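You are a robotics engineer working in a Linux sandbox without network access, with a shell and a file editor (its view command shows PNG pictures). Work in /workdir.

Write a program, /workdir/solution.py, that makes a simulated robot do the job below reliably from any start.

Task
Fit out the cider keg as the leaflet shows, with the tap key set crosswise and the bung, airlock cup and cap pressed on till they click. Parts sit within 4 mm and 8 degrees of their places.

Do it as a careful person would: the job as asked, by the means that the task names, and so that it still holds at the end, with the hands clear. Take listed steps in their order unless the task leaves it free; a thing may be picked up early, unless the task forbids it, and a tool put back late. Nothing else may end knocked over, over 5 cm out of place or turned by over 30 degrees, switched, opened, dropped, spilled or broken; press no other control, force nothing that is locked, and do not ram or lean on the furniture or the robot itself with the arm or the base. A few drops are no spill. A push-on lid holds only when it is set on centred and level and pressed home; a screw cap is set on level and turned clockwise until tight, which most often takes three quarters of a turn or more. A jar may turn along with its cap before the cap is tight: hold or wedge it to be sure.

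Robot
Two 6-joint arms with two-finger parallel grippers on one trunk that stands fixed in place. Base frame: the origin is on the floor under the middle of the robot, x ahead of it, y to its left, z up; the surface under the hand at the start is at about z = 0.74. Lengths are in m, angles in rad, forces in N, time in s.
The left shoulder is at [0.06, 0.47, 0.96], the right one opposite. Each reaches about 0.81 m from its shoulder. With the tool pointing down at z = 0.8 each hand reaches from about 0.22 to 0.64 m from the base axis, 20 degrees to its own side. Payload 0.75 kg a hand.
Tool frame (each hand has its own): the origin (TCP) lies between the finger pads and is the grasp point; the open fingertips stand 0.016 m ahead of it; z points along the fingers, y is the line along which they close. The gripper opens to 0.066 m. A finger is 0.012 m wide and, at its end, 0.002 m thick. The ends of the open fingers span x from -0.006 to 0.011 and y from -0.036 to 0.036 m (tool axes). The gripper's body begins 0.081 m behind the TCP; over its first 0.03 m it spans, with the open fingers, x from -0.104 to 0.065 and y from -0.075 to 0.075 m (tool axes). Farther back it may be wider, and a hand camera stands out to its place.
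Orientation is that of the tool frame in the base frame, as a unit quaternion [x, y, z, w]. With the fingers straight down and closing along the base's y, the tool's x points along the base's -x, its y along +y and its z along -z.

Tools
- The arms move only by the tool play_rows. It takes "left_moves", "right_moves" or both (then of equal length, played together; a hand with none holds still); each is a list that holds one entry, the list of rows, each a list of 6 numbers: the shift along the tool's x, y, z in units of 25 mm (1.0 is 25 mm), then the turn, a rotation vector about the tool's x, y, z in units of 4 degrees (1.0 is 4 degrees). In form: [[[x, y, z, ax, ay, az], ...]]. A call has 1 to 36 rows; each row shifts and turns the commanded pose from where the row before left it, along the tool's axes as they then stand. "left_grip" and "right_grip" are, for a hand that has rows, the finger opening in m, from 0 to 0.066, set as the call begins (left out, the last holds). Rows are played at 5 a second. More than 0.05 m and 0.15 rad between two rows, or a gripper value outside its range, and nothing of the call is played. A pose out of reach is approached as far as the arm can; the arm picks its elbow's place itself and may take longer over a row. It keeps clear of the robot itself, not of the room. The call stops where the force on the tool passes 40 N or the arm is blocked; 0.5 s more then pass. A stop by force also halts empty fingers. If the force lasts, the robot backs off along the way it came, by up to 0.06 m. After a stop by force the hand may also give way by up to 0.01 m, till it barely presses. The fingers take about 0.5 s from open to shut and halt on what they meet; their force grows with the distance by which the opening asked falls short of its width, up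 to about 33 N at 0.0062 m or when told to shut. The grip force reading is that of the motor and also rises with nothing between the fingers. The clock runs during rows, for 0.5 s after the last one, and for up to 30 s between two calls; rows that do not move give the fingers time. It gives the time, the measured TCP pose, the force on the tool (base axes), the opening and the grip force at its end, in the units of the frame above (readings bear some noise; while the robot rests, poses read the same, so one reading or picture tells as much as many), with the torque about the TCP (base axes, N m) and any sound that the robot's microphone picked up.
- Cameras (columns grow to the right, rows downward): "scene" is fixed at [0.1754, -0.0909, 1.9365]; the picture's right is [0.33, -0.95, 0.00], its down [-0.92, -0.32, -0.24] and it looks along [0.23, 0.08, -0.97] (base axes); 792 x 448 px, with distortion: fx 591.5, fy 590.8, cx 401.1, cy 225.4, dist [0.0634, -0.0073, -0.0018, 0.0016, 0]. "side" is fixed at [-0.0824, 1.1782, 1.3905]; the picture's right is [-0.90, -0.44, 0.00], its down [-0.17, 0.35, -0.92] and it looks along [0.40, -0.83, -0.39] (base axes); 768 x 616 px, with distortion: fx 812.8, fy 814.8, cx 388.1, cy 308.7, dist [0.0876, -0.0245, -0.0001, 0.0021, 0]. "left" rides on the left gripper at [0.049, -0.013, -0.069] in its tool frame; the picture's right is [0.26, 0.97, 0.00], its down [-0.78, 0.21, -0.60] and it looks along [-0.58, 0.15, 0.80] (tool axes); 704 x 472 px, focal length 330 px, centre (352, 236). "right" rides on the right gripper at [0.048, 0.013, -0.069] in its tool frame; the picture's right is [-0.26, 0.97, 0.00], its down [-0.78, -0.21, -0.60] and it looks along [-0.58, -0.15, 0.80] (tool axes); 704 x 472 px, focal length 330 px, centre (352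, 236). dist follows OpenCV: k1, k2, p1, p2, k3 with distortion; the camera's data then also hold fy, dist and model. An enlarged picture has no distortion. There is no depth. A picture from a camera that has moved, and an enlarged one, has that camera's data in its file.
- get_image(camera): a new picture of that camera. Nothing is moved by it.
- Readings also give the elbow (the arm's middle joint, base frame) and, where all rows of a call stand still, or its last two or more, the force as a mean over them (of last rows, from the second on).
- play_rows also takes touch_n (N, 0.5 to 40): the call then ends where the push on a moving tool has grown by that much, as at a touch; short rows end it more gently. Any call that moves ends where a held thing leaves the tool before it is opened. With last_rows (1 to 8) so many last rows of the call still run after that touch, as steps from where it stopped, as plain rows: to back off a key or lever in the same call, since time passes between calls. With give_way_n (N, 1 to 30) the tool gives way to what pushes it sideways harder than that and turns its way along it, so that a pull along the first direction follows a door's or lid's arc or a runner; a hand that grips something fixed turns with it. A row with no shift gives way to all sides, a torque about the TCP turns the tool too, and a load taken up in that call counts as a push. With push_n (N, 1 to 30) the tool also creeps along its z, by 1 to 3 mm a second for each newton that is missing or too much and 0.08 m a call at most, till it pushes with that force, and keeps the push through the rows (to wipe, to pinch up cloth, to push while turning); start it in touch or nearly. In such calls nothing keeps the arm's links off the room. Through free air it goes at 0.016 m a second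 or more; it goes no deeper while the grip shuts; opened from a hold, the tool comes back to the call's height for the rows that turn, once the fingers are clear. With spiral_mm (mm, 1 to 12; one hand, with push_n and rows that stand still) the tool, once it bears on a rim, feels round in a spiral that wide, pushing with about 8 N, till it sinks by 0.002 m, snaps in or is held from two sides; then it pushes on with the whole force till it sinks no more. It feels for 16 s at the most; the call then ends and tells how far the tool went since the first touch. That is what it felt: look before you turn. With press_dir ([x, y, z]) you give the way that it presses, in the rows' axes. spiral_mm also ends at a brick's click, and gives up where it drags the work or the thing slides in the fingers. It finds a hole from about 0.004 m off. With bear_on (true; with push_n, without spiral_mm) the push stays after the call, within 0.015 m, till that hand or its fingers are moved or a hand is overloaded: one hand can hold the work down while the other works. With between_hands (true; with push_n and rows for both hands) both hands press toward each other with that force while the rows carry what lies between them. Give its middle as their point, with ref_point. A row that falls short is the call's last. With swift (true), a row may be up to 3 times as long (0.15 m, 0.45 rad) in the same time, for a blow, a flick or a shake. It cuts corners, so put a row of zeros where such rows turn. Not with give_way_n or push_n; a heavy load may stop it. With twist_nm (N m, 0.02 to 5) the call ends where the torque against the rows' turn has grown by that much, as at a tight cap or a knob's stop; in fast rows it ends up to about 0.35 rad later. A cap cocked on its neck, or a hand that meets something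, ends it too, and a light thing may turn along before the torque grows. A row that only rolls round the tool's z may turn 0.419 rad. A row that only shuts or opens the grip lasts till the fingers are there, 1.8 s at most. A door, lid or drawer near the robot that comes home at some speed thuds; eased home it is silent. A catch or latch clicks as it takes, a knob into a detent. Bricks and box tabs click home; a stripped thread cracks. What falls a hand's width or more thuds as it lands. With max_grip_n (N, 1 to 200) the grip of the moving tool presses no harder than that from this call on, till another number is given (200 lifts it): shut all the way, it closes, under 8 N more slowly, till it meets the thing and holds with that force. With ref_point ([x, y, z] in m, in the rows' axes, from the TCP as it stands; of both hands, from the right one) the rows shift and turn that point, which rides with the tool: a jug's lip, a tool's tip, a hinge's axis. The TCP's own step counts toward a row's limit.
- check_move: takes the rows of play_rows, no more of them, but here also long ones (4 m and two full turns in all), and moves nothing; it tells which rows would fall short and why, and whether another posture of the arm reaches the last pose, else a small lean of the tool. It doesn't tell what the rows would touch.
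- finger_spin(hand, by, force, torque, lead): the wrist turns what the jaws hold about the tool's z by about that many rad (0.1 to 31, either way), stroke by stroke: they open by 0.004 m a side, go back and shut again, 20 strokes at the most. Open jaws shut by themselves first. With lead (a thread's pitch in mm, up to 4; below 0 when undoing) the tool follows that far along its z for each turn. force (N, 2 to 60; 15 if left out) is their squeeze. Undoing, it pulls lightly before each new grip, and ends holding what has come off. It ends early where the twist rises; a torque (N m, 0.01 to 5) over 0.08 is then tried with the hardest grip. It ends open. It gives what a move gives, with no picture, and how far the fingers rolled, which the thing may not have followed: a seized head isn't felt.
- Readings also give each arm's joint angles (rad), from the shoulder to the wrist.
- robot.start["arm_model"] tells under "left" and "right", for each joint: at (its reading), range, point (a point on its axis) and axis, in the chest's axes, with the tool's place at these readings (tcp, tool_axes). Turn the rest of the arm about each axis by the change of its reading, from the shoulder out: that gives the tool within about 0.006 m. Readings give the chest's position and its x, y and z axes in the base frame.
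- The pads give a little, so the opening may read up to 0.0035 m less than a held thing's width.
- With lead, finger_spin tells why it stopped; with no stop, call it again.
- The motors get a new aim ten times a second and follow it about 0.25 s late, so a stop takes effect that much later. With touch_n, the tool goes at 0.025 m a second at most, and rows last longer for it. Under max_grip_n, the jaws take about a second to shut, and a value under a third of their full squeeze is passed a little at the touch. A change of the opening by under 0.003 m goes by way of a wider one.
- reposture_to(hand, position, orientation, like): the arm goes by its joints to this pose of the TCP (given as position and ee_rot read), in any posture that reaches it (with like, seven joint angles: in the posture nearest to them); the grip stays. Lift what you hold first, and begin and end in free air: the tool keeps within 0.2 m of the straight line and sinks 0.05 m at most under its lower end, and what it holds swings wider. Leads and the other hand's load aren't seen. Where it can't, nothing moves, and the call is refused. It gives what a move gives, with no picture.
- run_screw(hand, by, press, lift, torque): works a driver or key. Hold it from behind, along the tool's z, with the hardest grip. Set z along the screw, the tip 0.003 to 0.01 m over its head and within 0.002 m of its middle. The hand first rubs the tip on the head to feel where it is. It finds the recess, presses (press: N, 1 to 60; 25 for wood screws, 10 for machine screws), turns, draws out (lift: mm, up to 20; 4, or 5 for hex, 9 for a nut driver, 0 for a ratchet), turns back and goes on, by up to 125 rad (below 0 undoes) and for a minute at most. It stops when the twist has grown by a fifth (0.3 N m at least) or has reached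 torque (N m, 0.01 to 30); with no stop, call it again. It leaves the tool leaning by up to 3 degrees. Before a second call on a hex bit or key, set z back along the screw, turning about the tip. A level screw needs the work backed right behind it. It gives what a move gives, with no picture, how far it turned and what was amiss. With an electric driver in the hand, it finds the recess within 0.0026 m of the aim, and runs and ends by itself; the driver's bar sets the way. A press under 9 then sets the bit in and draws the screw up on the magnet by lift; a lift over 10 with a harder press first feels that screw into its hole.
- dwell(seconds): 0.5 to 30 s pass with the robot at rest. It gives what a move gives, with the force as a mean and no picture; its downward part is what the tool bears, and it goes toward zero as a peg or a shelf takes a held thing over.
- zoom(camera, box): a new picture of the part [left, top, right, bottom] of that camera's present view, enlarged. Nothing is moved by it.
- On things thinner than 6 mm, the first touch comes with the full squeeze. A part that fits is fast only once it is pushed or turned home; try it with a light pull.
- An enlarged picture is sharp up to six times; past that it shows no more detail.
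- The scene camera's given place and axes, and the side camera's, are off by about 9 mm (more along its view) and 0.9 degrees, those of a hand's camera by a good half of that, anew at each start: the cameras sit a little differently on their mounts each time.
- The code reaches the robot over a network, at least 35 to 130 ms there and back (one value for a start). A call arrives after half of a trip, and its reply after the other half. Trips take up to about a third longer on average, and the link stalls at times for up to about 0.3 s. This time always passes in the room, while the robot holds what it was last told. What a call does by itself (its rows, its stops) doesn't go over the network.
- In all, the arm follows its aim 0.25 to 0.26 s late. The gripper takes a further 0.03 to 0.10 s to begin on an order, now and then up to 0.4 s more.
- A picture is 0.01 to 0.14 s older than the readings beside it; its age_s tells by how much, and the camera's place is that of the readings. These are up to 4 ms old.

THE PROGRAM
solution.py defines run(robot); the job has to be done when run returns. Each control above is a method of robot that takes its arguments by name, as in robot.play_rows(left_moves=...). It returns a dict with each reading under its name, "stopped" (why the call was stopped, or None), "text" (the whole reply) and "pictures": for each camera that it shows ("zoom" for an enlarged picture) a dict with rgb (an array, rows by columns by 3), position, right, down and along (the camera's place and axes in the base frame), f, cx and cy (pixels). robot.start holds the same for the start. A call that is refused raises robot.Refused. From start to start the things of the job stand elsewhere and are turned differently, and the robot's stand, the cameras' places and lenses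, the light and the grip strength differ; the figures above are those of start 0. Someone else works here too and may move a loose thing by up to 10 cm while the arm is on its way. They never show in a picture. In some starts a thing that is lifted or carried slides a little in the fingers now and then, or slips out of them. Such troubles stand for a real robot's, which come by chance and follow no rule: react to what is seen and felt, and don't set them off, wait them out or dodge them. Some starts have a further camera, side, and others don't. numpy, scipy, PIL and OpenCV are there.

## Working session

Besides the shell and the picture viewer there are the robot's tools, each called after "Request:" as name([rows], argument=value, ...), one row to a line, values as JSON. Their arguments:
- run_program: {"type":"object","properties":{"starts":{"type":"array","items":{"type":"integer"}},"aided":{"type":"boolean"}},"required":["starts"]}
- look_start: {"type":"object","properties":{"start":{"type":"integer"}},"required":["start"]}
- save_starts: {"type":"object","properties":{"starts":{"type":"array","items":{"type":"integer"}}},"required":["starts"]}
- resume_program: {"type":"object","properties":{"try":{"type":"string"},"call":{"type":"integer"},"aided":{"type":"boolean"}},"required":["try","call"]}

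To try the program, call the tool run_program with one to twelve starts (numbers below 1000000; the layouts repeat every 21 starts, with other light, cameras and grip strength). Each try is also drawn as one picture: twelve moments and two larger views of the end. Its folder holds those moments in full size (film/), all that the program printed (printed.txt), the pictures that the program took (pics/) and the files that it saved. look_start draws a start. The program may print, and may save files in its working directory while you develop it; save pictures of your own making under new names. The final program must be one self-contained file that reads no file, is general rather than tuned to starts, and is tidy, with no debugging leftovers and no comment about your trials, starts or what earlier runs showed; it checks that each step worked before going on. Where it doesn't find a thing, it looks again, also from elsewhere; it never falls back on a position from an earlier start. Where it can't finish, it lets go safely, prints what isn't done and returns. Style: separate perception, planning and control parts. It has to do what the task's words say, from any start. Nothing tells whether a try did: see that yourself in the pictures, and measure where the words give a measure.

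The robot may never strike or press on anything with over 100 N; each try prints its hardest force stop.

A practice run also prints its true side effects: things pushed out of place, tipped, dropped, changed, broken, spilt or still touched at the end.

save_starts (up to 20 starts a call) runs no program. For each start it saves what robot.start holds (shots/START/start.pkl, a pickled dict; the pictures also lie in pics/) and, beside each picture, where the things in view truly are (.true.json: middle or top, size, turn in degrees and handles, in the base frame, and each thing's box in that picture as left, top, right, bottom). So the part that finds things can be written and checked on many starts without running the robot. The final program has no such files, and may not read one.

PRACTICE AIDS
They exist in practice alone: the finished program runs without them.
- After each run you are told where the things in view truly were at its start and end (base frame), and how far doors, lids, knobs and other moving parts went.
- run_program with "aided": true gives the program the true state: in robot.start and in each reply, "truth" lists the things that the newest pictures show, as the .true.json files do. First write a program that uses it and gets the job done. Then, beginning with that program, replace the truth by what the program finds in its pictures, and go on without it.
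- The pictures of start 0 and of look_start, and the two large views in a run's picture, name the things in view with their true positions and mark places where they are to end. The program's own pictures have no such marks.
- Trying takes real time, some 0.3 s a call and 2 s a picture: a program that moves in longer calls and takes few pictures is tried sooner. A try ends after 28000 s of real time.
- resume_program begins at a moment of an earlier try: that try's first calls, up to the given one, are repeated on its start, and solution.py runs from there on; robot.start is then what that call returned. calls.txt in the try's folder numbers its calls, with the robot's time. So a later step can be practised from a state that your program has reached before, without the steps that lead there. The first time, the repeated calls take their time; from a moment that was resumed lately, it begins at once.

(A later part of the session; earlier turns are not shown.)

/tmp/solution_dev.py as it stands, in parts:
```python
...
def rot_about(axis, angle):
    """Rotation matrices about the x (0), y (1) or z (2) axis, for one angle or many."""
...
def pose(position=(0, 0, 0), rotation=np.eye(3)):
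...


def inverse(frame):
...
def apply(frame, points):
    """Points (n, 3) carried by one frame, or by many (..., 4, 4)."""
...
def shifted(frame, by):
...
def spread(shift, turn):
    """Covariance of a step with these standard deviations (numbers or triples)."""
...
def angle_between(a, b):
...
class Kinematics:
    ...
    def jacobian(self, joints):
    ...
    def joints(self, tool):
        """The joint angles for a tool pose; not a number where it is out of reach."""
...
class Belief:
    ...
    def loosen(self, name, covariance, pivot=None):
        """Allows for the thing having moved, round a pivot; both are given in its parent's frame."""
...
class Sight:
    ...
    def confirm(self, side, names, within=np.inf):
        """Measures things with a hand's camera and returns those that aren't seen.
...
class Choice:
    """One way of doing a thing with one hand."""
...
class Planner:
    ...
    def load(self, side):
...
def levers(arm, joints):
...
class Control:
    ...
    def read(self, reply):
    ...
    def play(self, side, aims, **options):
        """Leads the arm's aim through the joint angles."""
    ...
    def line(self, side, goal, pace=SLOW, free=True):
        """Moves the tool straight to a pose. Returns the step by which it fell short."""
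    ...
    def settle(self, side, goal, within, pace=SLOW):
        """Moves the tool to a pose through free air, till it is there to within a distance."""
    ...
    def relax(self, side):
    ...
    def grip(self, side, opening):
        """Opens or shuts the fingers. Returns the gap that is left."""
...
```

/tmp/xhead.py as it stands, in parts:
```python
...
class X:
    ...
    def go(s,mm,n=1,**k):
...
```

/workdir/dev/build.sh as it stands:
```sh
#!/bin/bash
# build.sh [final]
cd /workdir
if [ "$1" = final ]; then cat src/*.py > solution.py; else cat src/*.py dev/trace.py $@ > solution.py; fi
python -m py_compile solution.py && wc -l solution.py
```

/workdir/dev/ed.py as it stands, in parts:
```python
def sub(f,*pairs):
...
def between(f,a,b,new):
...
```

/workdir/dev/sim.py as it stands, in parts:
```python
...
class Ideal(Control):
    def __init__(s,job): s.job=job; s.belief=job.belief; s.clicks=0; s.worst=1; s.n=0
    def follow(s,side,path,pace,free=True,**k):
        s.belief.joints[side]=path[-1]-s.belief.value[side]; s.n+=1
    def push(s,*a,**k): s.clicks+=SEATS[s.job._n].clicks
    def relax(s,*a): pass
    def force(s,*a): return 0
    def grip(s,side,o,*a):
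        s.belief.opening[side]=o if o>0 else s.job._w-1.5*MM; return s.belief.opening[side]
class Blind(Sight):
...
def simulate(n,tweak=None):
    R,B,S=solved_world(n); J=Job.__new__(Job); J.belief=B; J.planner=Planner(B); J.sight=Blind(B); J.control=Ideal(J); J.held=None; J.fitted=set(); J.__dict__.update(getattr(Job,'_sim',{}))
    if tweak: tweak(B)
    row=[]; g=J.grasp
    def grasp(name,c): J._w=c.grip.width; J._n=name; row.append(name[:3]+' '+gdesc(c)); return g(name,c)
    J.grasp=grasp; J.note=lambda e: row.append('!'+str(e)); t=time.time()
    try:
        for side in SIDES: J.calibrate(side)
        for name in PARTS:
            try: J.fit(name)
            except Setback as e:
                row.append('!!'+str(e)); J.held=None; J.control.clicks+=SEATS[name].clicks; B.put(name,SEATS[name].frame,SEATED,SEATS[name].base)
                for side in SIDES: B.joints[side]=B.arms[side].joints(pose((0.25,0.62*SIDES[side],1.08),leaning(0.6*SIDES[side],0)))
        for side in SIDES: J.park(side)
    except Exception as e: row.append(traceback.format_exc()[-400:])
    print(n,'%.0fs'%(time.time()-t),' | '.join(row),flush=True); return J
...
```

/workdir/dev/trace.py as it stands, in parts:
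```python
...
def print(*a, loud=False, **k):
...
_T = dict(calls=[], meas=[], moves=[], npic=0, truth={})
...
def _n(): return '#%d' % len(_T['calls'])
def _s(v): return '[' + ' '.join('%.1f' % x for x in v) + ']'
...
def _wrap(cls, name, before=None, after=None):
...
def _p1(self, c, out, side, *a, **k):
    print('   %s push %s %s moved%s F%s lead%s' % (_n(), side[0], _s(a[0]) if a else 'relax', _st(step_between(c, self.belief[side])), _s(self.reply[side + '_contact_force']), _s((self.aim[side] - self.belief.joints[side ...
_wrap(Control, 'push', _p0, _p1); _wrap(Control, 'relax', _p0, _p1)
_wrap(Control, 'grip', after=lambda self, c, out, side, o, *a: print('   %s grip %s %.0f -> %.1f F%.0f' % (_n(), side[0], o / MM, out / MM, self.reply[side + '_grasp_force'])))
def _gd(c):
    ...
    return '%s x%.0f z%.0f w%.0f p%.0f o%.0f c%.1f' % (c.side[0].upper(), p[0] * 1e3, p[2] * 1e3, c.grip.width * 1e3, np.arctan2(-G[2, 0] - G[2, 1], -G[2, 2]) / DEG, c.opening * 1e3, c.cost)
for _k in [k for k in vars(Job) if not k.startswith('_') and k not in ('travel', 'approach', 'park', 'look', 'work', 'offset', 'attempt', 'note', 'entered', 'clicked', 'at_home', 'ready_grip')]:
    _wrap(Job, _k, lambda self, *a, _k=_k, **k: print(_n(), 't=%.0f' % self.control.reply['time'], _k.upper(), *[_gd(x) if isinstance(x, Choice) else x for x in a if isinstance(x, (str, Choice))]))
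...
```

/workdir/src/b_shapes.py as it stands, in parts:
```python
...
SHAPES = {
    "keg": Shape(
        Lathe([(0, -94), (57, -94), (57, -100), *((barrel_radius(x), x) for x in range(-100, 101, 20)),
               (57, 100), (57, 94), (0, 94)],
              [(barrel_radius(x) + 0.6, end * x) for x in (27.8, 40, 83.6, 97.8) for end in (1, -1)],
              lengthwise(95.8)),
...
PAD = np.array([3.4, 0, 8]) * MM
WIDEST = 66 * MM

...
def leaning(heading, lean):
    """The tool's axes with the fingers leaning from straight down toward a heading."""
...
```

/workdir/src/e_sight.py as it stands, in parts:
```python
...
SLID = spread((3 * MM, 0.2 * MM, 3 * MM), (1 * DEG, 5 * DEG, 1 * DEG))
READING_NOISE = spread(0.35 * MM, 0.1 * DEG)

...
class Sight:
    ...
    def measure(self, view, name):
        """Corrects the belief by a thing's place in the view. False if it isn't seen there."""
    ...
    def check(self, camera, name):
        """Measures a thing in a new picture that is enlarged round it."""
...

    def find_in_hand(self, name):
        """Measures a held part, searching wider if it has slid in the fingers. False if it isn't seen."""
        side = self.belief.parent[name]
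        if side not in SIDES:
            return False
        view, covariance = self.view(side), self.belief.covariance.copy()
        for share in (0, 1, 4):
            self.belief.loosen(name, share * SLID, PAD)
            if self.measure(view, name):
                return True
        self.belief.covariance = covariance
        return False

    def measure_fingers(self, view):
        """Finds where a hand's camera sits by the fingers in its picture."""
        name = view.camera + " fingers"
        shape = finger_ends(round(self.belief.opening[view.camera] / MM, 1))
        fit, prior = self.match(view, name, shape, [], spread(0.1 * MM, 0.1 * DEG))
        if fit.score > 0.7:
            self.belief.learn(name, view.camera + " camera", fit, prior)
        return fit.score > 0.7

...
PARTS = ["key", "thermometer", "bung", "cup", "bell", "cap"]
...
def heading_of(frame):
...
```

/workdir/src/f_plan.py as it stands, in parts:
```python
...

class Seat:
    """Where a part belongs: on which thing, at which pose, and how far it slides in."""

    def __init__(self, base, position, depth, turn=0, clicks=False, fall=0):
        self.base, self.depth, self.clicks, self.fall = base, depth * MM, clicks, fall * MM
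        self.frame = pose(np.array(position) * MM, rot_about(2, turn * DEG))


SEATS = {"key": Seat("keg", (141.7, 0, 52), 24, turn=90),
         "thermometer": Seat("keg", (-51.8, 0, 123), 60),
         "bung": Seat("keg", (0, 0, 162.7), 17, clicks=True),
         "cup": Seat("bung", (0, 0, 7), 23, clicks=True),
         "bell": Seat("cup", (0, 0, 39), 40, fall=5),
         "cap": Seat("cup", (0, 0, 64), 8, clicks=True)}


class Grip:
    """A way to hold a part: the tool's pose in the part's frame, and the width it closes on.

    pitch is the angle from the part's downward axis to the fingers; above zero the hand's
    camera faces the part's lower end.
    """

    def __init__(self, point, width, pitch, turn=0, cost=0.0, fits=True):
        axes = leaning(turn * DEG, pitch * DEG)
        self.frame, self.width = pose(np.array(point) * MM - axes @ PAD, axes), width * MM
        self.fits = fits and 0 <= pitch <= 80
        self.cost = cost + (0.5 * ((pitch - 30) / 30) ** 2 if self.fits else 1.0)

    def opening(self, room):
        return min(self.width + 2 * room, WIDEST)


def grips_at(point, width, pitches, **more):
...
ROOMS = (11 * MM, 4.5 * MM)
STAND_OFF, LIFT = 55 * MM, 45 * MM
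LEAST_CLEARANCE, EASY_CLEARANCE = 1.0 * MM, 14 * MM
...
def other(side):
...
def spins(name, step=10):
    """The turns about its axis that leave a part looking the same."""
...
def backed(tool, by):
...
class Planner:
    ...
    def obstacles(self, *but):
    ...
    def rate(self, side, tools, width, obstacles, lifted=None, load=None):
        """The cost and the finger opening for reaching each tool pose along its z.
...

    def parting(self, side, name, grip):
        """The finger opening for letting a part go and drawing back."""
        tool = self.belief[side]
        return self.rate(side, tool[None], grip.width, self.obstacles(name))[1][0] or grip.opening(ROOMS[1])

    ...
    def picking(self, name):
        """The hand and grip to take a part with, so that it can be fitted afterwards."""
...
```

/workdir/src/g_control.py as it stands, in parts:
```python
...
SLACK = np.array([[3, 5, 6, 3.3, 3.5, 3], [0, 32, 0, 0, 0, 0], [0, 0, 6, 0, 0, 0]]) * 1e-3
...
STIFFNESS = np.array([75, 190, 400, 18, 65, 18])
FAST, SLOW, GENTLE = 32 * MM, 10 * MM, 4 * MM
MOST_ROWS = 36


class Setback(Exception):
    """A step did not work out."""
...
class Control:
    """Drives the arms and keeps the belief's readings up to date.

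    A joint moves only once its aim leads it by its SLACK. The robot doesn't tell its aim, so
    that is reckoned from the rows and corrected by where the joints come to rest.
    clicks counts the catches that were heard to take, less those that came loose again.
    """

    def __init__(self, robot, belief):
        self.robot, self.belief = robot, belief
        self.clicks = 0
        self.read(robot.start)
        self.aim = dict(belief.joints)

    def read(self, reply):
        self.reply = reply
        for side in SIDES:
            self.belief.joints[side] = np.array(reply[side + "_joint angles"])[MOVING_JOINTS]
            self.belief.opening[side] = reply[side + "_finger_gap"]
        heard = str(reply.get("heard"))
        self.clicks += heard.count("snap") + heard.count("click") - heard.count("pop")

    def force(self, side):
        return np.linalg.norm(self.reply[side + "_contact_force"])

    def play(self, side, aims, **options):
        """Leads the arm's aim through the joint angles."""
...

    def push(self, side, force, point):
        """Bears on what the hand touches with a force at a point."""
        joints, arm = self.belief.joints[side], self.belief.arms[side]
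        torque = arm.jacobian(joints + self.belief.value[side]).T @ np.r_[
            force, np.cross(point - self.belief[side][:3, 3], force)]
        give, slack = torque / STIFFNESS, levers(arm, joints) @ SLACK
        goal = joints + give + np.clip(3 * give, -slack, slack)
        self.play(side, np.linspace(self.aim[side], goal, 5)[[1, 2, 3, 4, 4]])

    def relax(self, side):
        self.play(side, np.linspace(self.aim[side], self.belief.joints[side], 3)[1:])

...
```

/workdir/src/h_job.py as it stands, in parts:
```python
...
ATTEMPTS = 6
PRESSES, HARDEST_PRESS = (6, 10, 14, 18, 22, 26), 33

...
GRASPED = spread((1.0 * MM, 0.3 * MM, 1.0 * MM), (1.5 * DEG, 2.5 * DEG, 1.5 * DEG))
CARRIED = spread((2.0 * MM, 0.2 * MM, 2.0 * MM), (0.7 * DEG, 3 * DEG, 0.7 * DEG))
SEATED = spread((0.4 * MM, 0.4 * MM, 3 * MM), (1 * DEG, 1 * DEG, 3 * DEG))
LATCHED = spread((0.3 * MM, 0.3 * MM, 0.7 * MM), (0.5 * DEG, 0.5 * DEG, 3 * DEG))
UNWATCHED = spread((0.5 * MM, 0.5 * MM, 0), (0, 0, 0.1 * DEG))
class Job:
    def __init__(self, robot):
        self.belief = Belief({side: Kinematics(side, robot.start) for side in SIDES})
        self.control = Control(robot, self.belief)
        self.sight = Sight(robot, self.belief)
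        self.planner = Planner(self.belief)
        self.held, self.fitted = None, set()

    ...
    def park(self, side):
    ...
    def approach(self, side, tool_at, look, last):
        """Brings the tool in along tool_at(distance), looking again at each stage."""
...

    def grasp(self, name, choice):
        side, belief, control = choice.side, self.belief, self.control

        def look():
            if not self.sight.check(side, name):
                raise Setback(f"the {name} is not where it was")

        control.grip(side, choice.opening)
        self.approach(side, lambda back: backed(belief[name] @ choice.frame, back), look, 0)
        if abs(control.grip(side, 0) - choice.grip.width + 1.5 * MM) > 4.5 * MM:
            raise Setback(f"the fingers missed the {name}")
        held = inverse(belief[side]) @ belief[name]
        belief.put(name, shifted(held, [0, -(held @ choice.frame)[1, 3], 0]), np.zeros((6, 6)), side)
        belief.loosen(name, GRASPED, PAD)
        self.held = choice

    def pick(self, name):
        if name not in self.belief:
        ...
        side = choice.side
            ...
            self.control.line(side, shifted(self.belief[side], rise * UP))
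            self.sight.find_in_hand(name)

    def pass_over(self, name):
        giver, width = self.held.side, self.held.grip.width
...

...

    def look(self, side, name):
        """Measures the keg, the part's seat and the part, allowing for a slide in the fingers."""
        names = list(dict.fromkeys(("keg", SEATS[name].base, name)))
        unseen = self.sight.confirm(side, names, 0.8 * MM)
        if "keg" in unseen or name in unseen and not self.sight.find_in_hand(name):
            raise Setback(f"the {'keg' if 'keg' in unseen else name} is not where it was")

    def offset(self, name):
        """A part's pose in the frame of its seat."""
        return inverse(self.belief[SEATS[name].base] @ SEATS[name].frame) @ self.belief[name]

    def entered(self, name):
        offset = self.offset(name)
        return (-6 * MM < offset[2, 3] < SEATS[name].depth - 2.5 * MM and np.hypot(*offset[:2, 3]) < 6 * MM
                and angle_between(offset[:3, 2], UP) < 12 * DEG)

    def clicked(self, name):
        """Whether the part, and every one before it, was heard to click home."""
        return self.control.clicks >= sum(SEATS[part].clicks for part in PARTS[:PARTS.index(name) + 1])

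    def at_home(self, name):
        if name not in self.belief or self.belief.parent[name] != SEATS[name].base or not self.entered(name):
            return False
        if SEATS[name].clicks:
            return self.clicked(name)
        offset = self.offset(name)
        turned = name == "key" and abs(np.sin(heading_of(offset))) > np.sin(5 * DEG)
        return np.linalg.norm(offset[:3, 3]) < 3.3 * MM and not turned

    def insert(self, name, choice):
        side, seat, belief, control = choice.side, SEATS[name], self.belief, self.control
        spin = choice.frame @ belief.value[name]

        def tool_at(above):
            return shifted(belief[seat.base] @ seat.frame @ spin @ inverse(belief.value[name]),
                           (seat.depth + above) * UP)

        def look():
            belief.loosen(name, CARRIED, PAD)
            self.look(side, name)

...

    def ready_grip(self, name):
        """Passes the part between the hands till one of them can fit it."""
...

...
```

```bash
cd /workdir; cat >> dev/trace.py <<'E'
def _save(self, *a, **k):
    keep = lambda o, *skip: {x: y for x, y in vars(o).items() if x not in skip}
    _T.setdefault('states', {})[len(_T['calls']) + _T.get('base', 0)] = _pk.dumps(dict(
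        belief=keep(self.belief, 'arms'), control=keep(self.control, 'robot', 'belief', 'reply'), start=_T.get('start'),
        held=self.held and (self.planner.load(self.held.side), GRIPS[self.planner.load(self.held.side)].index(self.held.grip), keep(self.held, 'grip')),
        job=keep(self, 'belief', 'control', 'sight', 'planner', 'held')))
for _k in ('pick', 'insert', 'press', 'recover'): _wrap(Job, _k, _save)
def restore(robot, folder, call):
    """A Job as it was at that call of an earlier try."""
    T = _pk.load(open('/workdir/runs/%s/trace.pkl' % folder, 'rb')); now = robot.start
    first = _pk.load(open('/workdir/shots/%d/start.pkl' % int(folder.split('start')[1]), 'rb'))
    robot.start = first; J = Job(robot); robot.start = now; _T['base'] = call
    if call in T.get('states', {}):
        s = _pk.loads(T['states'][call]); vars(J.belief).update(s['belief']); vars(J.control).update(s['control']); vars(J).update(s['job'])
        if s['held']: J.held = Choice(0, grip=GRIPS[s['held'][0]][s['held'][1]]); vars(J.held).update(s['held'][2])
        J.control.reply = [r for k, a, r in T['calls'][:call - T.get('base', 0)] if 'time' in r][-1]
    else:
        m = [m for m in T['meas'] if m['call'] <= call][-1]
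        for k, v in m['value'].items(): J.belief.put(k, v, np.eye(6) * 1e-6 if k in SIDES else spread(0.3 * MM, 0.1 * DEG), m['parent'][k])
        J.control.read(now); J.control.aim = dict(J.belief.joints)
    return J
E
cat > dev/x3.py <<'E'
def _run(robot):
    J = restore(robot, '017_start3', 169); B, C = J.belief, J.control; h = 'right'; arm = B.arms[h]
    C.grip(h, 0.058); B.put('cup', pose((0, 0, 0.0095)), LATCHED, 'bung')
    R = B[h][:3, :3]; C.line(h, shifted(B[h], 0.05 * UP)); C.grip(h, 0)
    TIP = np.array([8.2, 0, 16.3]) * MM
    def at(up): return pose(apply(B['cup'], (0, 0, 0.079 + up)) - R @ TIP, R)
    J.sight.confirm(h, ['keg', 'cup'])
    C.line(h, at(0.012)); C.settle(h, at(0.004), 0.8 * MM); C.relax(h)
    q0 = B.joints[h].copy(); slack = levers(arm, q0) @ SLACK
    for n in range(14):
        rel = lambda: apply(inverse(B['cup']), apply(B[h], TIP)) - [0, 0, 0.079]
        F = min(max(n - 2, 0), 5); P = apply(B[h], TIP)
        give = arm.jacobian(q0 + B.value[h]).T @ np.r_[-F * UP, np.cross(P - B[h][:3, 3], -F * UP)] / STIFFNESS
        aim = q0 + give; aim[1] = q0[1] + slack[1] + 0.003 * (n + 1)
        C.play(h, [aim]); print(n, _s(rel() / MM), _s(C.reply[h + '_contact_force']), _s((B.joints[h] - q0) * 1e3), C.reply.get('heard'), loud=True)
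        if C.reply.get('heard'): break
    aim = q0.copy(); aim[1] -= 0.045; C.play(h, [aim]); print(C.reply.get('heard'), robot.dwell(seconds=2).get('heard'), loud=True)
E
dev/build.sh dev/x3.py
```

```text
1866 solution.py
```

Request:
resume_program(try="017_start3", call=169)

```text
start 3: the program ran to its end; ended at 286 s after 17 calls; force stops 0; side effects: none; picture: runs/027_start3/film.png
truly, at the start (base frame, m): oak keg middle [0.382, 0.025, 0.831], turned 103.0 degrees; tap key middle [0.579, 0.273, 0.811], turned -97.0 degrees; dial thermometer middle [0.605, 0.214, 0.778], turned -75.0 degrees; airlock bell middle [0.555, -0.126, 0.763], turned 78.0 degrees; bored bung middle [0.397, 0.309, 0.755], turned -70.0 degrees; airlock cup middle [0.554, -0.074, 0.779], turned -13.0 degrees; airlock cap middle [0.54, -0.419, 0.753], turned 30.0 degrees; low fitting block middle [0.54, -0.25, 0.754], turned -90.0 degrees; tall fitting block middle [0.583, 0.306, 0.776], turned -97.0 degrees
truly, at the end (base frame, m): oak keg middle [0.382, 0.025, 0.831], turned 103.0 degrees; tap key middle [0.356, 0.137, 0.815], turned -167.0 degrees; dial thermometer middle [0.399, -0.053, 0.901], turned 80.0 degrees; airlock bell middle [0.555, -0.126, 0.763], turned 78.0 degrees; bored bung middle [0.388, -0.002, 0.918], turned -34.0 degrees; airlock cup middle [0.388, -0.002, 0.951], turned -28.0 degrees; airlock cap middle [0.54, -0.419, 0.753], turned 30.0 degrees; low fitting block middle [0.54, -0.25, 0.754], turned -90.0 degrees; leaflet middle [0.737, -0.187, 0.873], turned -102.0 degrees; tall fitting block middle [0.583, 0.305, 0.776], turned -97.0 degrees
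0 [0.0 -1.8 -0.2] [-5.6 -10.1 -0.6] [0.0 9.0 0.0 -7.0 4.0 2.0] None
1 [0.1 -2.1 -0.2] [-4.3 -6.2 0.3] [0.0 9.0 0.0 -9.0 4.0 2.0] None
2 [1.4 -0.6 0.7] [-2.2 -2.7 2.4] [2.0 10.0 -2.0 -9.0 -2.0 4.0] None
3 [0.5 -1.2 -1.1] [-5.9 -10.3 0.6] [2.0 12.0 -2.0 -11.0 4.0 5.0] snap
None None
real 16 s cpu 1 s calls 17 pics 2
```

```bash
cd /workdir
cat > /tmp/e.py <<'E'
exec(open('/workdir/dev/ed.py').read())
between('f_plan.py','class Seat:','class Grip','''class Seat:
    """Where a part belongs: on which thing, at which pose, and how far it slides in.

    fall: how far above its place it is let go. A part that clicks and falls is then pressed
    with the fingertips, because a hand that grips it would pry the parts below it loose.
    hold: the height at which it can be gripped in its seat, under the parts on top of it.
    """

    def __init__(self, base, position, depth, turn=0, clicks=False, fall=0, hold=None):
        self.base, self.depth, self.clicks, self.fall, self.hold = base, depth * MM, clicks, fall * MM, hold
        self.frame = pose(np.array(position) * MM, rot_about(2, turn * DEG))


SEATS = {"key": Seat("keg", (141.7, 0, 52), 24, turn=90),
         "thermometer": Seat("keg", (-51.8, 0, 123), 60),
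         "bung": Seat("keg", (0, 0, 162.9), 17, clicks=True, hold=28),
         "cup": Seat("bung", (0, 0, 8.3), 22, clicks=True, fall=8, hold=38),
         "bell": Seat("cup", (0, 0, 39), 40, fall=6),
         "cap": Seat("cup", (0, 0, 64), 8, clicks=True, fall=6)}


''')
sub('f_plan.py',('''    def parting(self''','''    def nearest(self, name, frames, width, opening=None):
        """The easiest of some tool poses, given in the frame of a part that stays where it is."""
        frames, best = (spins(name)[:, None] @ np.array(frames)).reshape(-1, 4, 4), Choice(np.inf)
        tools = self.belief[name] @ frames
        for side in SIDES:
            cost, openings = self.rate(side, tools, width, self.obstacles())
            cost += 1 + tools[:, 2, 2] + 3 * np.linalg.norm(tools[:, :3, 3] - self.belief[side][:3, 3], axis=1)
            i = cost.argmin()
            best = min(best, Choice(cost[i], side, None, frames[i], openings[i]), key=lambda option: option.cost)
        return best

    def tapping(self, name):
        """The hand and pose that put the shut fingertips just over the top of a part."""
        top = (SHAPES[name].high[2] + HOVER) * UP
        turns = leaning(0, np.arange(10, 75, 10) * DEG)
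        return self.nearest(name, pose(top - turns @ FINGERTIP, turns), 0)

    def holding(self, name):
        """The hand and pose that grip a part in its seat."""
        grips = grips_at((0, 0, SEATS[name].hold), 36, range(30, 85, 10))
        choice = self.nearest(name, [grip.frame for grip in grips], grips[0].width)
        choice.grip = grips[0]
        return choice

    def parting(self'''),
("    def nearest(self, name, frames, width, opening=None):","    def nearest(self, name, frames, width):"),
('STAND_OFF, LIFT = 55 * MM, 45 * MM','STAND_OFF, LIFT, HOVER = 55 * MM, 45 * MM, 5 * MM'))
sub('b_shapes.py',('WIDEST = 66','FINGERTIP = np.array([7, 0, 16.3]) * MM\nWIDEST = 66'))
sub('g_control.py',
('''    clicks counts the catches that were heard to take, less those that came loose again.
''','''    snaps and pops count the catches that were heard to take and to come loose.
'''),
('        self.clicks = 0\n','        self.snaps = self.pops = 0\n'),
('''        self.clicks += heard.count("snap") + heard.count("click") - heard.count("pop")
''','''        self.snaps += heard.count("snap") + heard.count("click")
        self.pops += heard.count("pop")
'''))
between('g_control.py','    def push(self','    def relax','''    def yield_per_newton(self, side, point):
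        """How far each joint's aim must lead for a point of the hand to bear down with one newton."""
        jacobian = self.belief.arms[side].jacobian(self.belief.joints[side] + self.belief.value[side])
        return jacobian.T @ np.r_[-UP, np.cross(point - self.belief[side][:3, 3], -UP)] / STIFFNESS

    def push(self, side, point, forces):
        """Bears down at a point with each force in turn till a catch takes, then eases off."""
        snaps = self.snaps
        for force in forces:
            joints, give = self.belief.joints[side], force * self.yield_per_newton(side, point)
            slack = levers(self.belief.arms[side], joints) @ SLACK
            goal = joints + give + np.clip(3 * give, -slack, slack)
            self.play(side, np.linspace(self.aim[side], goal, 4)[[1, 2, 3, 3]])
            if self.snaps > snaps or np.linalg.norm(self.reply[side + "_contact_force"]) > HARDEST_PUSH:
                break

    def tap(self, side, most, deepest):
        """Lowers the fingertips, pressing ever harder till a catch takes, and lifts them again.

        Only the shoulder moves, so that they push straight down and nothing is pried.
        """
        start, tip, snaps = self.belief.joints[side], apply(self.belief[side], FINGERTIP), self.snaps
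        give, slack = self.yield_per_newton(side, tip), levers(self.belief.arms[side], start) @ SLACK[:, 1]
        shoulder, force = max(self.aim[side][1], start[1] + 0.6 * slack), 0
        while self.snaps == snaps and force < most and tip[2] - apply(self.belief[side], FINGERTIP)[2] < deepest:
            shoulder += (1 + 0.2 * force) * give[1]
            force = max((shoulder - self.belief.joints[side][1] - slack) / give[1] - 1, 0)
            self.play(side, [np.where(SHOULDER, shoulder, start + force * give)])
        self.play(side, [start - SHOULDER * (slack + 0.02)])

''')
sub('g_control.py',('''    def force(self, side):
        return np.linalg.norm(self.reply[side + "_contact_force"])

''',''),('MOST_ROWS = 36\n','MOST_ROWS, HARDEST_PUSH = 36, 33\nSHOULDER = np.arange(6) == 1\n'))
between('e_sight.py','    def find_in_hand','    def measure_fingers','''    def track(self, side, name):
        """Measures a part in a hand or in its seat, searching wider if it has shifted. False if it isn't seen."""
        view, covariance = self.view(side), self.belief.covariance.copy()
        doubt, pivot = (SLID, PAD) if self.belief.parent[name] in SIDES else (ASKEW, None)
        for share in (0, 1, 4):
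            self.belief.loosen(name, share * doubt, pivot)
            if self.measure(view, name):
                return True
        self.belief.covariance = covariance
        return False

''')
sub('e_sight.py',('READING_NOISE =','ASKEW = spread((1.5 * MM, 1.5 * MM, 4 * MM), 4 * DEG)\nREADING_NOISE ='))
between('h_job.py','    def grasp(self','    def pass_over','''    def close_on(self, name, choice, look):
        side = choice.side
        self.control.grip(side, choice.opening)
        self.approach(side, lambda back: backed(self.belief[name] @ choice.frame, back), look, 0)
        if abs(self.control.grip(side, 0) - choice.grip.width + 1.5 * MM) > 4.5 * MM:
            raise Setback(f"the fingers missed the {name}")

    def grasp(self, name, choice):
        side, belief = choice.side, self.belief

        def look():
            if not self.sight.check(side, name):
                raise Setback(f"the {name} is not where it was")

        self.close_on(name, choice, look)
        held = inverse(belief[side]) @ belief[name]
        belief.put(name, shifted(held, [0, -(held @ choice.frame)[1, 3], 0]), np.zeros((6, 6)), side)
        belief.loosen(name, GRASPED, PAD)
        self.held = choice

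    def pick(self, name):
        if name not in self.belief:
            raise Setback(f"the {name} is not to be seen")
        choice = self.planner.picking(name)
        if choice.grip is None:
            raise Setback(f"no hand can take the {name}")
        side = choice.side
        self.park(other(side))
        rise = LIFT + (SEATS[name].depth if self.belief.parent[name] else 0)
        self.grasp(name, choice)
        self.control.line(side, shifted(self.belief[side], rise * UP))
        self.sight.track(side, name)

''')
sub('h_job.py',('        self.sight.find_in_hand(name)\n','        self.sight.track(choice.side, name)\n'))
between('h_job.py','    def look(self, side, name)','    def ready_grip','''    def look(self, side, name):
        """Measures the keg, the part's seat and the part."""
        unseen = self.sight.confirm(side, list(dict.fromkeys(("keg", SEATS[name].base, name))), 0.8 * MM)
        if "keg" in unseen:
            raise Setback("the keg is not where it was")
        if name in unseen and name not in self.clicked and not self.sight.track(side, name):
            raise Setback(f"the {name} is not where it was")

    def offset(self, name):
        """A part's pose in the frame of its seat."""
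        return inverse(self.belief[SEATS[name].base] @ SEATS[name].frame) @ self.belief[name]

    def seated(self, name):
        """Whether a part is in its seat, with at most the pressing left to do."""
        if name not in self.belief or self.belief.parent[name] != SEATS[name].base:
            return False
        offset = self.offset(name)
        highest = SEATS[name].depth + 2 * MM if SEATS[name].clicks else 3 * MM
        turned = name == "key" and abs(np.sin(heading_of(offset))) > np.sin(5 * DEG)
        return (np.hypot(*offset[:2, 3]) < 3 * MM and offset[2, 3] < highest and not turned
                and angle_between(offset[:3, 2], UP) < 6 * DEG)

    def insert(self, name, choice):
        side, seat, belief, control = choice.side, SEATS[name], self.belief, self.control
        spin, entry = choice.frame @ belief.value[name], min(8 * MM, seat.depth - seat.fall)

        def tool_at(above):
            return shifted(belief[seat.base] @ seat.frame @ spin @ inverse(belief.value[name]),
                           (seat.depth + above) * UP)

        def look():
            belief.loosen(name, CARRIED, PAD)
            self.look(side, name)

        self.park(other(side))
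        belief.loosen("keg", UNWATCHED)
        self.approach(side, tool_at, look, 4 * MM)
        snaps = control.snaps
        control.line(side, tool_at(-entry), GENTLE, free=False)
        if seat.depth - seat.fall > entry:
            look()
            if self.offset(name)[2, 3] > seat.depth - 2 * MM:
                raise Setback(f"the {name} doesn't go in")
        with contextlib.suppress(Setback):
            if seat.depth - seat.fall > entry and control.snaps == snaps:
                control.line(side, tool_at(seat.fall - seat.depth), GENTLE, free=False)
            if not seat.fall and control.snaps == snaps:
                control.push(side, belief[name][:3, 3], PRESSES if seat.clicks else PRESSES[:1])
        self.held, opening = None, self.planner.parting(side, name, self.held.grip)
        belief.put(name, seat.frame @ pose(rotation=rot_about(2, heading_of(self.offset(name)))), SEATED, seat.base)
        self.let_go(side, name, opening, snaps, ease=not seat.fall)
        self.look(side, name)

    def let_go(self, side, name, opening, snaps, ease=True):
        if ease:
            self.control.relax(side)
        self.control.grip(side, opening)
        self.note_click(name, snaps)
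        self.control.line(side, backed(self.belief[side], STAND_OFF))

    def note_click(self, name, snaps):
        seat = SEATS[name]
        if seat.clicks and self.control.snaps > snaps and name not in self.clicked:
            self.clicked.add(name)
            self.belief.put(name, seat.frame @ pose(rotation=rot_about(2, heading_of(self.offset(name)))),
                            LATCHED, seat.base)

    def tap(self, name):
        """Presses a part home with the fingertips."""
        choice, belief = self.planner.tapping(name), self.belief
        side, snaps = choice.side, self.control.snaps
        if side is None:
            raise Setback(f"no hand can press the {name}")
        self.park(other(side))
        self.control.grip(side, 0)
        self.approach(side, lambda above: shifted(belief[name] @ choice.frame, above * UP),
                      lambda: self.look(side, name), 0)
        self.control.tap(side, HARDEST_TAP, HOVER + max(self.offset(name)[2, 3], 0) + 5 * MM)
        self.note_click(name, snaps)
        self.control.line(side, shifted(belief[side], 30 * MM * UP))

    def press(self, name):
        """Grips a part that is in its seat and presses it home."""
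        choice = self.planner.holding(name)
        side, snaps = choice.side, self.control.snaps
        if side is None:
            raise Setback(f"no hand can press the {name}")
        self.park(other(side))
        self.close_on(name, choice, lambda: self.look(side, name))
        with contextlib.suppress(Setback):
            if self.control.snaps == snaps:
                self.control.push(side, self.belief[name][:3, 3], PRESSES[:3] if name in self.clicked else PRESSES)
        self.let_go(side, name, choice.opening, snaps)

    def any_loose(self):
        return self.control.snaps - self.control.pops < len(self.clicked)

    def secure(self):
        """Presses home again what was heard to come loose; it is most often the lowest catch."""
        for name in ("bung", "cup", "bung", "cap", "bung"):
            if name in self.clicked and self.any_loose():
                (self.press if SEATS[name].hold else self.tap)(name)
        if self.any_loose():
            raise Setback("a part has come loose")

    def fit(self, name):
        seat = SEATS[name]
        if not self.seated(name):
            if self.held is None:
                self.secure()
                self.pick(name)
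            self.insert(name, self.ready_grip(name))
            if not self.seated(name):
                raise Setback(f"the {name} doesn't sit right")
        if seat.clicks and name not in self.clicked:
            self.secure()
            (self.tap if seat.fall else self.press)(name)
            if name not in self.clicked:
                raise Setback(f"the {name} doesn't click")
        self.secure()

''')
sub('h_job.py',('PRESSES, HARDEST_PRESS = (6, 10, 14, 18, 22, 26), 33','PRESSES, HARDEST_TAP = (6, 10, 14, 18, 22, 26), 20'),
('self.held, self.fitted = None, set()','self.held, self.fitted, self.clicked = None, set(), set()'))
sub('dev/trace.py',("'entered', 'clicked', 'at_home', 'ready_grip')","'seated', 'any_loose', 'secure', 'ready_grip', 'note_click', 'let_go', 'close_on')"),
("_s(a[0]) if a else 'relax'","'push' if a else 'relax'"),
("('pick', 'insert', 'press', 'recover')","('pick', 'insert', 'press', 'tap', 'recover')"),
("_wrap(Control, 'grip'","""def _pl(self, c, out, side, aims, **k):
    import sys
    who = sys._getframe(2).f_code.co_name
    if who in ('tap', 'push'):
        B = self.belief; n = [n for n in PARTS if n in B and B.parent[n] in ('keg', 'bung', 'cup', side)][-1]
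        where = apply(inverse(B[n]), apply(B[side], FINGERTIP)) - SHAPES[n].high[2] * UP
        print('     %s %s%s F%s lead%s' % (_n(), who, _s(where / MM), _s(self.reply[side + '_contact_force']), _s((self.aim[side] - B.joints[side]) * 1e3)))
_wrap(Control, 'play', after=_pl)
_wrap(Control, 'grip'"""))
sub('dev/sim.py',("    def push(s,*a,**k): s.clicks+=SEATS[s.job._n].clicks\n","    def push(s,*a,**k): s.snaps+=SEATS[s.job._n].clicks\n    def tap(s,*a): s.snaps+=1\n"),("s.clicks=0;","s.snaps=s.pops=0;"),
("find_in_hand","track"),("J.control.clicks+=SEATS[name].clicks; ",""),("J.fitted=set();","J.fitted=set(); J.clicked=set();"),
("        for side in SIDES: J.park(side)\n    except","        J.press('bung'); J.press('cup')\n        for side in SIDES: J.park(side)\n    except"),
("    def push(s,*a,**k): s.snaps+=SEATS[s.job._n].clicks\n","    def push(s,*a,**k): s.snaps+=SEATS[s.job._n].clicks\n"),
("s.job._w-1.5*MM;","(s.job._w if s.job._w else 0)-1.5*MM;"),
("    J.grasp=grasp;","    co=J.close_on\n    def close_on(name,c,look): J._w=c.grip.width; co(name,c,look); J._w=0.0015\n    J.close_on=close_on; J.grasp=grasp;"))
E
python /tmp/e.py && python dev/sim.py "[0,3,7,2]" && dev/build.sh
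```

```text
0 5s key L x0 z40 w44 p15 o66 c1.1 | the L x0 z25 w6 p155 o28 c9.0 | the R x0 z70 w40 p60 o62 c1.9 | bun L x0 z30 w36 p30 o58 c0.5 | cup R x0 z58 w36 p50 o58 c0.8 | bel R x0 z41 w22 p60 o44 c1.4 | cap R x0 z17 w42 p50 o64 c1.1
3 3s key L x0 z40 w44 p15 o66 c1.1 | the L x0 z25 w6 p-135 o28 c8.2 | the R x0 z70 w40 p30 o62 c0.1 | bun L x0 z30 w36 p30 o58 c0.5 | cup R x0 z58 w36 p30 o58 c0.6 | bel R x0 z41 w22 p30 o44 c0.6 | cap R x0 z17 w42 p30 o64 c0.6
7 3s key L x0 z40 w44 p15 o66 c1.1 | the L x0 z25 w6 p-155 o28 c7.2 | the R x0 z70 w40 p30 o62 c0.1 | bun L x0 z30 w36 p30 o58 c0.5 | cup L x0 z58 w36 p30 o58 c0.2 | bel L x0 z41 w22 p40 o44 c0.8 | cap R x0 z17 w42 p30 o64 c0.7
2 3s key L x-15 z40 w12 p40 o34 c3.8 | the L x0 z25 w6 p180 o28 c7.2 | the R x0 z70 w40 p30 o62 c0.1 | bun R x0 z30 w36 p40 o58 c1.1 | cup R x0 z58 w36 p30 o58 c0.3 | bel R x0 z41 w22 p30 o44 c0.6 | cap R x0 z17 w42 p30 o64 c0.7
1948 solution.py
```

Request:
run_program(starts=[0,3,7,2])

```text
start 0: the program ran to its end; ended at 396 s after 268 calls; force stops 0; side effects: none; picture: runs/028_start0/film.png
truly, at the start (base frame, m): oak keg middle [0.424, 0.105, 0.831], turned -160.0 degrees; tap key middle [0.545, 0.334, 0.811], turned -112.0 degrees; dial thermometer middle [0.291, 0.416, 0.778], turned -178.0 degrees; airlock bell middle [0.446, -0.281, 0.763], turned 42.0 degrees; bored bung middle [0.403, 0.336, 0.755], turned -109.0 degrees; airlock cup middle [0.323, -0.269, 0.779], turned -42.0 degrees; airlock cap middle [0.434, -0.351, 0.753], turned -129.0 degrees; low fitting block middle [0.54, -0.2, 0.754], turned -90.0 degrees; tall fitting block middle [0.557, 0.364, 0.776], turned -112.0 degrees
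truly, at the end (base frame, m): oak keg middle [0.424, 0.105, 0.831], turned -160.0 degrees; tap key middle [0.316, 0.065, 0.815], turned -69.0 degrees; dial thermometer middle [0.498, 0.133, 0.901], turned -22.0 degrees; airlock bell middle [0.45, 0.115, 0.973], turned 144.0 degrees; bored bung middle [0.45, 0.114, 0.918], turned 175.0 degrees; airlock cup middle [0.45, 0.114, 0.951], turned -108.0 degrees; airlock cap middle [0.45, 0.114, 0.989], turned 4.0 degrees
#196 SETBACK the keg is not where it was
real 384 s cpu 24 s calls 268 pics 109

start 3: the program ran to its end; ended at 442 s after 320 calls; force stops 0; side effects: none; picture: runs/028_start3/film.png
truly, at the start (base frame, m): oak keg middle [0.382, 0.025, 0.831], turned 103.0 degrees; tap key middle [0.579, 0.273, 0.811], turned -97.0 degrees; dial thermometer middle [0.605, 0.214, 0.778], turned -75.0 degrees; airlock bell middle [0.555, -0.126, 0.763], turned 78.0 degrees; bored bung middle [0.397, 0.309, 0.755], turned -70.0 degrees; airlock cup middle [0.554, -0.074, 0.779], turned -13.0 degrees; airlock cap middle [0.54, -0.419, 0.753], turned 30.0 degrees; low fitting block middle [0.54, -0.25, 0.754], turned -90.0 degrees; tall fitting block middle [0.583, 0.306, 0.776], turned -97.0 degrees
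truly, at the end (base frame, m): oak keg middle [0.382, 0.025, 0.831], turned 103.0 degrees; tap key middle [0.356, 0.137, 0.815], turned -168.0 degrees; dial thermometer middle [0.399, -0.053, 0.901], turned 92.0 degrees; airlock bell middle [0.387, -0.002, 0.973], turned 64.0 degrees; bored bung middle [0.388, -0.002, 0.918], turned -177.0 degrees; airlock cup middle [0.388, -0.002, 0.951], turned -30.0 degrees; airlock cap middle [0.388, -0.002, 0.989], turned 10.0 degrees
real 413 s cpu 24 s calls 320 pics 108

start 7: the program ran to its end; ended at 408 s after 286 calls; force stops 0; side effects: none; picture: runs/028_start7/film.png
truly, at the start (base frame, m): oak keg middle [0.351, 0.017, 0.831], turned 99.0 degrees; tap key middle [0.604, 0.274, 0.811], turned -95.0 degrees; dial thermometer middle [0.624, 0.468, 0.778], turned -15.0 degrees; airlock bell middle [0.567, 0.201, 0.763], turned -171.0 degrees; bored bung middle [0.312, 0.233, 0.755], turned -143.0 degrees; airlock cup middle [0.512, 0.127, 0.779], turned 22.0 degrees; airlock cap middle [0.444, -0.27, 0.753], turned -114.0 degrees; low fitting block middle [0.54, -0.15, 0.754], turned -90.0 degrees; tall fitting block middle [0.607, 0.307, 0.776], turned -95.0 degrees; leaflet middle [0.729, -0.138, 0.873], turned -90.0 degrees
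truly, at the end (base frame, m): oak keg middle [0.351, 0.017, 0.831], turned 99.0 degrees; tap key middle [0.334, 0.131, 0.815], turned -171.0 degrees; dial thermometer middle [0.363, -0.061, 0.901], turned 142.0 degrees; airlock bell middle [0.355, -0.01, 0.973], turned 97.0 degrees; bored bung middle [0.355, -0.009, 0.918], turned -78.0 degrees; airlock cup middle [0.355, -0.009, 0.951], turned 40.0 degrees; airlock cap middle [0.355, -0.009, 0.989], turned -162.0 degrees
real 386 s cpu 23 s calls 286 pics 102

start 2: the program ran to its end; ended at 413 s after 293 calls; force stops 0; side effects: none; picture: runs/028_start2/film.png
truly, at the start (base frame, m): oak keg middle [0.47, -0.101, 0.831], turned 52.0 degrees; tap key middle [0.638, 0.147, 0.811], turned -64.0 degrees; dial thermometer middle [0.476, 0.417, 0.778], turned -38.0 degrees; airlock bell middle [0.456, -0.295, 0.763], turned -92.0 degrees; bored bung middle [0.427, 0.088, 0.755], turned -91.0 degrees; airlock cup middle [0.588, -0.422, 0.779], turned 28.0 degrees; airlock cap middle [0.379, -0.354, 0.753], turned 96.0 degrees; low fitting block middle [0.54, -0.3, 0.754], turned -90.0 degrees
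truly, at the end (base frame, m): oak keg middle [0.47, -0.101, 0.831], turned 52.0 degrees; tap key middle [0.54, -0.01, 0.815], turned -37.0 degrees; dial thermometer middle [0.421, -0.164, 0.901], turned 131.0 degrees; airlock bell middle [0.454, -0.122, 0.973], turned -139.0 degrees; bored bung middle [0.453, -0.123, 0.918], turned -59.0 degrees; airlock cup middle [0.453, -0.123, 0.951], turned 8.0 degrees; airlock cap middle [0.453, -0.123, 0.989], turned -152.0 degrees
#73 SETBACK the thermometer is not where it was
real 389 s cpu 25 s calls 293 pics 113
```

```bash
cd /workdir; for s in 0 3 7 2; do echo "== $s"; awk '/FIT bung/{f=1} f' runs/028_start$s/log.txt | grep -E "^#|TEXT" | grep -vE "FIT|PICK|GRASP" | sed 's/TEXT heard: //; s/t=[0-9]* //' | cut -c1-50 | tr -s ' ' | tr '\n' ';'; echo; done;  awk '/INSERT cap/{f=1} f' runs/028_start3/log.txt | grep -v "see ./keg" | head -64 | cut -c1-130
```

```text
== 0
#119 INSERT bung o58 c0.3; #132 snap;#148 INSERT cup o58 c0.2;#165 TAP cup; #180 snap;#193 INSERT bell o44 c0.6;#196 SETBACK the keg is not where it was;#196 RECOVER;#197 SURVEY;#204 INSERT bell o44 c0.6;#233 INSERT cap o64 c0.3;#246 TAP cap; #265 snap;
== 3
#125 INSERT bung o58 c0.2; #140 snap;#159 INSERT cup o58 c0.1;#178 TAP cup; #197 snap;#212 INSERT bell o44 c0.2;#239 INSERT cap o64 c0.1;#252 TAP cap; #272 snap, pop;#274 PRESS bung; #286 snap; #287 pop;#289 PRESS cup;#304 PRESS bung; #316 snap;
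== 7
#126 INSERT bung o58 c0.2; #137 snap;#155 INSERT cup o58 c0.1;#172 TAP cup; #188 snap;#203 INSERT bell o44 c0.3;#230 INSERT cap o64 c0.1;#245 TAP cap; #266 pop; #270 snap;#272 PRESS bung; #282 snap;
== 2
#143 INSERT bung o58 c0.3; #154 snap;#169 INSERT cup o58 c0.1;#184 TAP cup; #200 snap;#213 INSERT bell o44 c0.4;#241 INSERT cap o64 c0.1;#253 TAP cap; #276 pop; #277 snap;#279 PRESS bung; #289 snap;
#239 t=344 INSERT cap o64 c0.1
   #240 move r 538mm short[-1.7 2.0 -4.4][0.0 -0.1 -0.1] F[-0.4 -2.3 -7.2]
   #241 see r/cup 0.00 n0 d[0.0 0.0 0.0][0.0 0.0 0.0] sd[0.9 0.9 0.8]
   #241 see r/cap 0.85 n125 d[-0.0 -0.0 -0.2][-0.1 0.0 0.0] sd[1.4 1.8 2.0]
   #242 see s/cup 0.53 n16 d[0.0 -0.1 0.0][0.1 0.0 -0.0] sd[0.6 0.6 0.8]
   #242 see s/cap 0.00 n0 d[0.0 0.0 0.0][0.0 0.0 0.0] sd[0.8 0.7 0.9]
      cap in seat: [0.6 -1.3 122.2] tilt [0.2 0.3]
   #243 move r 59mm short[-0.1 -0.3 -0.8][-0.1 0.1 -0.1] F[8.7 12.1 4.2]
   #244 see r/cup 0.83 n26 d[-0.1 0.1 -0.1][-0.0 -0.0 -0.0] sd[0.6 0.6 0.7]
   #244 see r/cap 0.84 n124 d[0.0 0.0 -0.0][0.0 0.0 -0.0] sd[1.4 1.8 2.0]
      cap in seat: [-1.5 0.2 64.7] tilt [0.1 -0.1]
   #245 move r 37mm short[-1.4 1.7 1.4][-0.3 0.1 0.2] F[6.5 8.0 3.3]
   #246 see r/cup 0.76 n66 d[0.1 0.1 -0.1][-0.0 -0.1 -0.0] sd[0.5 0.5 0.6]
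   #246 see r/cap 0.85 n124 d[-0.0 -0.0 0.0][0.0 -0.0 0.0] sd[1.4 1.8 2.0]
      cap in seat: [0.3 -1.0 26.6] tilt [0.1 -0.3]
   #247 move r 15mm short[0.8 -0.6 0.8][0.3 -0.2 0.1] F[-2.7 -4.3 0.2]
   #248 move r 1mm short[-0.5 0.3 -0.4][0.0 -0.3 0.1] F[4.8 8.5 1.1]
   #249 move r 6mm short[-0.0 0.2 -2.8][-0.1 0.0 0.1] F[8.5 10.7 2.5]
   #250 grip r 64 -> 63.9 F0
   #251 move r 55mm short[0.7 0.4 -0.9][0.0 0.0 -0.0] F[4.3 5.6 -0.9]
   #252 see r/cup 0.75 n22 d[-0.2 -0.1 -0.1][-0.0 -0.0 0.0] sd[0.5 0.5 0.5]
   #252 see r/cap 0.82 n145 d[0.5 0.5 1.5][0.3 -0.3 -5.1] sd[0.6 0.6 3.0]
      cap in seat: [0.1 0.3 1.5] tilt [-0.2 -0.3]
#252 t=361 TAP cap
   #253 grip r 0 -> 0.0 F23
   #254 move r 38mm short[0.3 -0.2 0.0][-0.3 -0.0 0.1] F[-10.1 -14.3 -8.9]
   #255 see r/cup 0.00 n0 d[0.0 0.0 0.0][0.0 0.0 0.0] sd[0.5 0.5 0.6]
   #255 see r/cap 0.73 n109 d[0.3 0.4 -0.2][0.1 0.2 1.2] sd[0.6 0.6 0.8]
   #256 see s/cup 0.00 n0 d[0.0 0.0 0.0][0.0 0.0 0.0] sd[0.5 0.5 0.7]
   #256 see s/cap 0.00 n0 d[0.0 0.0 0.0][0.0 0.0 0.0] sd[0.6 0.6 0.8]
      cap in seat: [0.2 0.4 1.3] tilt [0.0 -0.4]
   #257 move r 35mm short[-0.8 -0.2 -3.5][-0.3 0.4 -0.1] F[8.0 11.5 4.3]
   #258 see r/cup 0.00 n0 d[0.0 0.0 0.0][0.0 0.0 0.0] sd[0.5 0.5 0.5]
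   #258 see r/cap 0.71 n143 d[0.1 -0.1 -0.1][-0.1 0.0 0.2] sd[0.5 0.5 0.6]
   #259 see s/cup 0.00 n0 d[0.0 0.0 0.0][0.0 0.0 0.0] sd[0.5 0.5 0.7]
   #259 see s/cap 0.00 n0 d[0.0 0.0 0.0][0.0 0.0 0.0] sd[0.6 0.5 0.8]
      cap in seat: [0.2 0.4 1.2] tilt [0.0 -0.3]
   #260 move r 24mm short[-0.6 0.2 -1.1][-0.1 0.3 -0.0] F[9.6 14.1 5.2]
     #261 tap[0.2 -0.3 4.4] F[-1.8 -2.3 1.1] lead[0.0 16.0 -5.0 -2.0 2.0 1.0]
     #262 tap[1.0 -1.1 1.8] F[-7.8 -12.7 -6.6] lead[1.0 15.0 -5.0 0.0 -2.0 1.0]
     #263 tap[0.5 -0.6 2.5] F[-4.8 -7.1 -1.9] lead[0.0 18.0 -3.0 0.0 -2.0 1.0]
     #264 tap[0.6 -0.5 0.8] F[-6.2 -9.3 -1.3] lead[0.0 18.0 -3.0 0.0 -2.0 1.0]
     #265 tap[0.3 0.4 1.1] F[-6.9 -10.1 -2.1] lead[0.0 20.9 -3.0 -2.0 2.0 1.0]
     #266 tap[0.2 0.0 0.8] F[-4.9 -6.0 -0.3] lead[0.0 21.9 0.0 -2.0 -3.0 1.0]
     #267 tap[0.5 1.0 1.1] F[0.7 0.6 5.6] lead[0.0 24.9 0.1 -2.0 2.1 1.0]
     #268 tap[0.4 0.7 -0.2] F[-4.7 -6.9 2.6] lead[0.0 26.0 1.0 -2.3 1.2 1.0]
     #269 tap[0.5 1.1 0.5] F[-0.2 -1.9 7.2] lead[0.0 29.6 3.5 -2.4 1.7 1.0]
     #270 tap[0.9 1.0 -0.1] F[1.6 0.0 10.2] lead[0.0 33.6 2.7 -0.8 5.2 1.0]
     #271 tap[0.8 0.6 0.4] F[-7.4 -10.4 5.3] lead[0.0 38.3 6.2 -1.2 2.8 1.0]
   #272 TEXT heard: snap, pop
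     #272 tap[0.9 0.7 -1.3] F[2.6 2.8 14.4] lead[0.0 42.1 6.0 -1.7 6.9 1.0]
     #273 tap[0.0 -0.7 14.0] F[-2.1 -1.8 -4.9] lead[0.0 -29.7 4.0 -2.0 -5.0 1.0]
   #274 move r 30mm short[-1.3 -0.4 2.2][0.3 -0.0 -0.1] F[-9.0 -13.7 -7.5]
#274 t=381 PRESS bung
   #275 grip r 58 -> 58.0 F0
   #276 move r 64mm short[-2.0 -0.0 -1.2][-0.1 -0.0 0.3] F[-7.0 -9.1 -3.5]
   #277 see r/bung 0.66 n95 d[-0.2 0.0 -0.0][-0.0 0.0 0.0] sd[0.5 0.5 0.6]
      bung in seat: [-0.1 -0.1 0.7] tilt [0.1 -0.1]
   #278 move r 56mm short[2.2 -0.8 1.5][0.0 -0.1 -0.3] F[-7.3 -10.2 -2.1]
   #279 see r/bung 0.65 n97 d[0.2 0.2 0.3][-0.0 -0.0 0.0] sd[0.5 0.5 0.5]
      bung in seat: [-0.1 -0.1 0.7] tilt [0.0 -0.1]
   #280 move r 34mm short[2.9 0.0 1.5][0.0 -0.1 -0.1] F[-6.2 -8.9 -0.5]
   #281 see r/bung 0.62 n100 d[0.1 0.3 -0.0][-0.1 0.1 0.0] sd[0.5 0.5 0.5]
      bung in seat: [-0.1 -0.1 0.6] tilt [0.1 -0.1]
```

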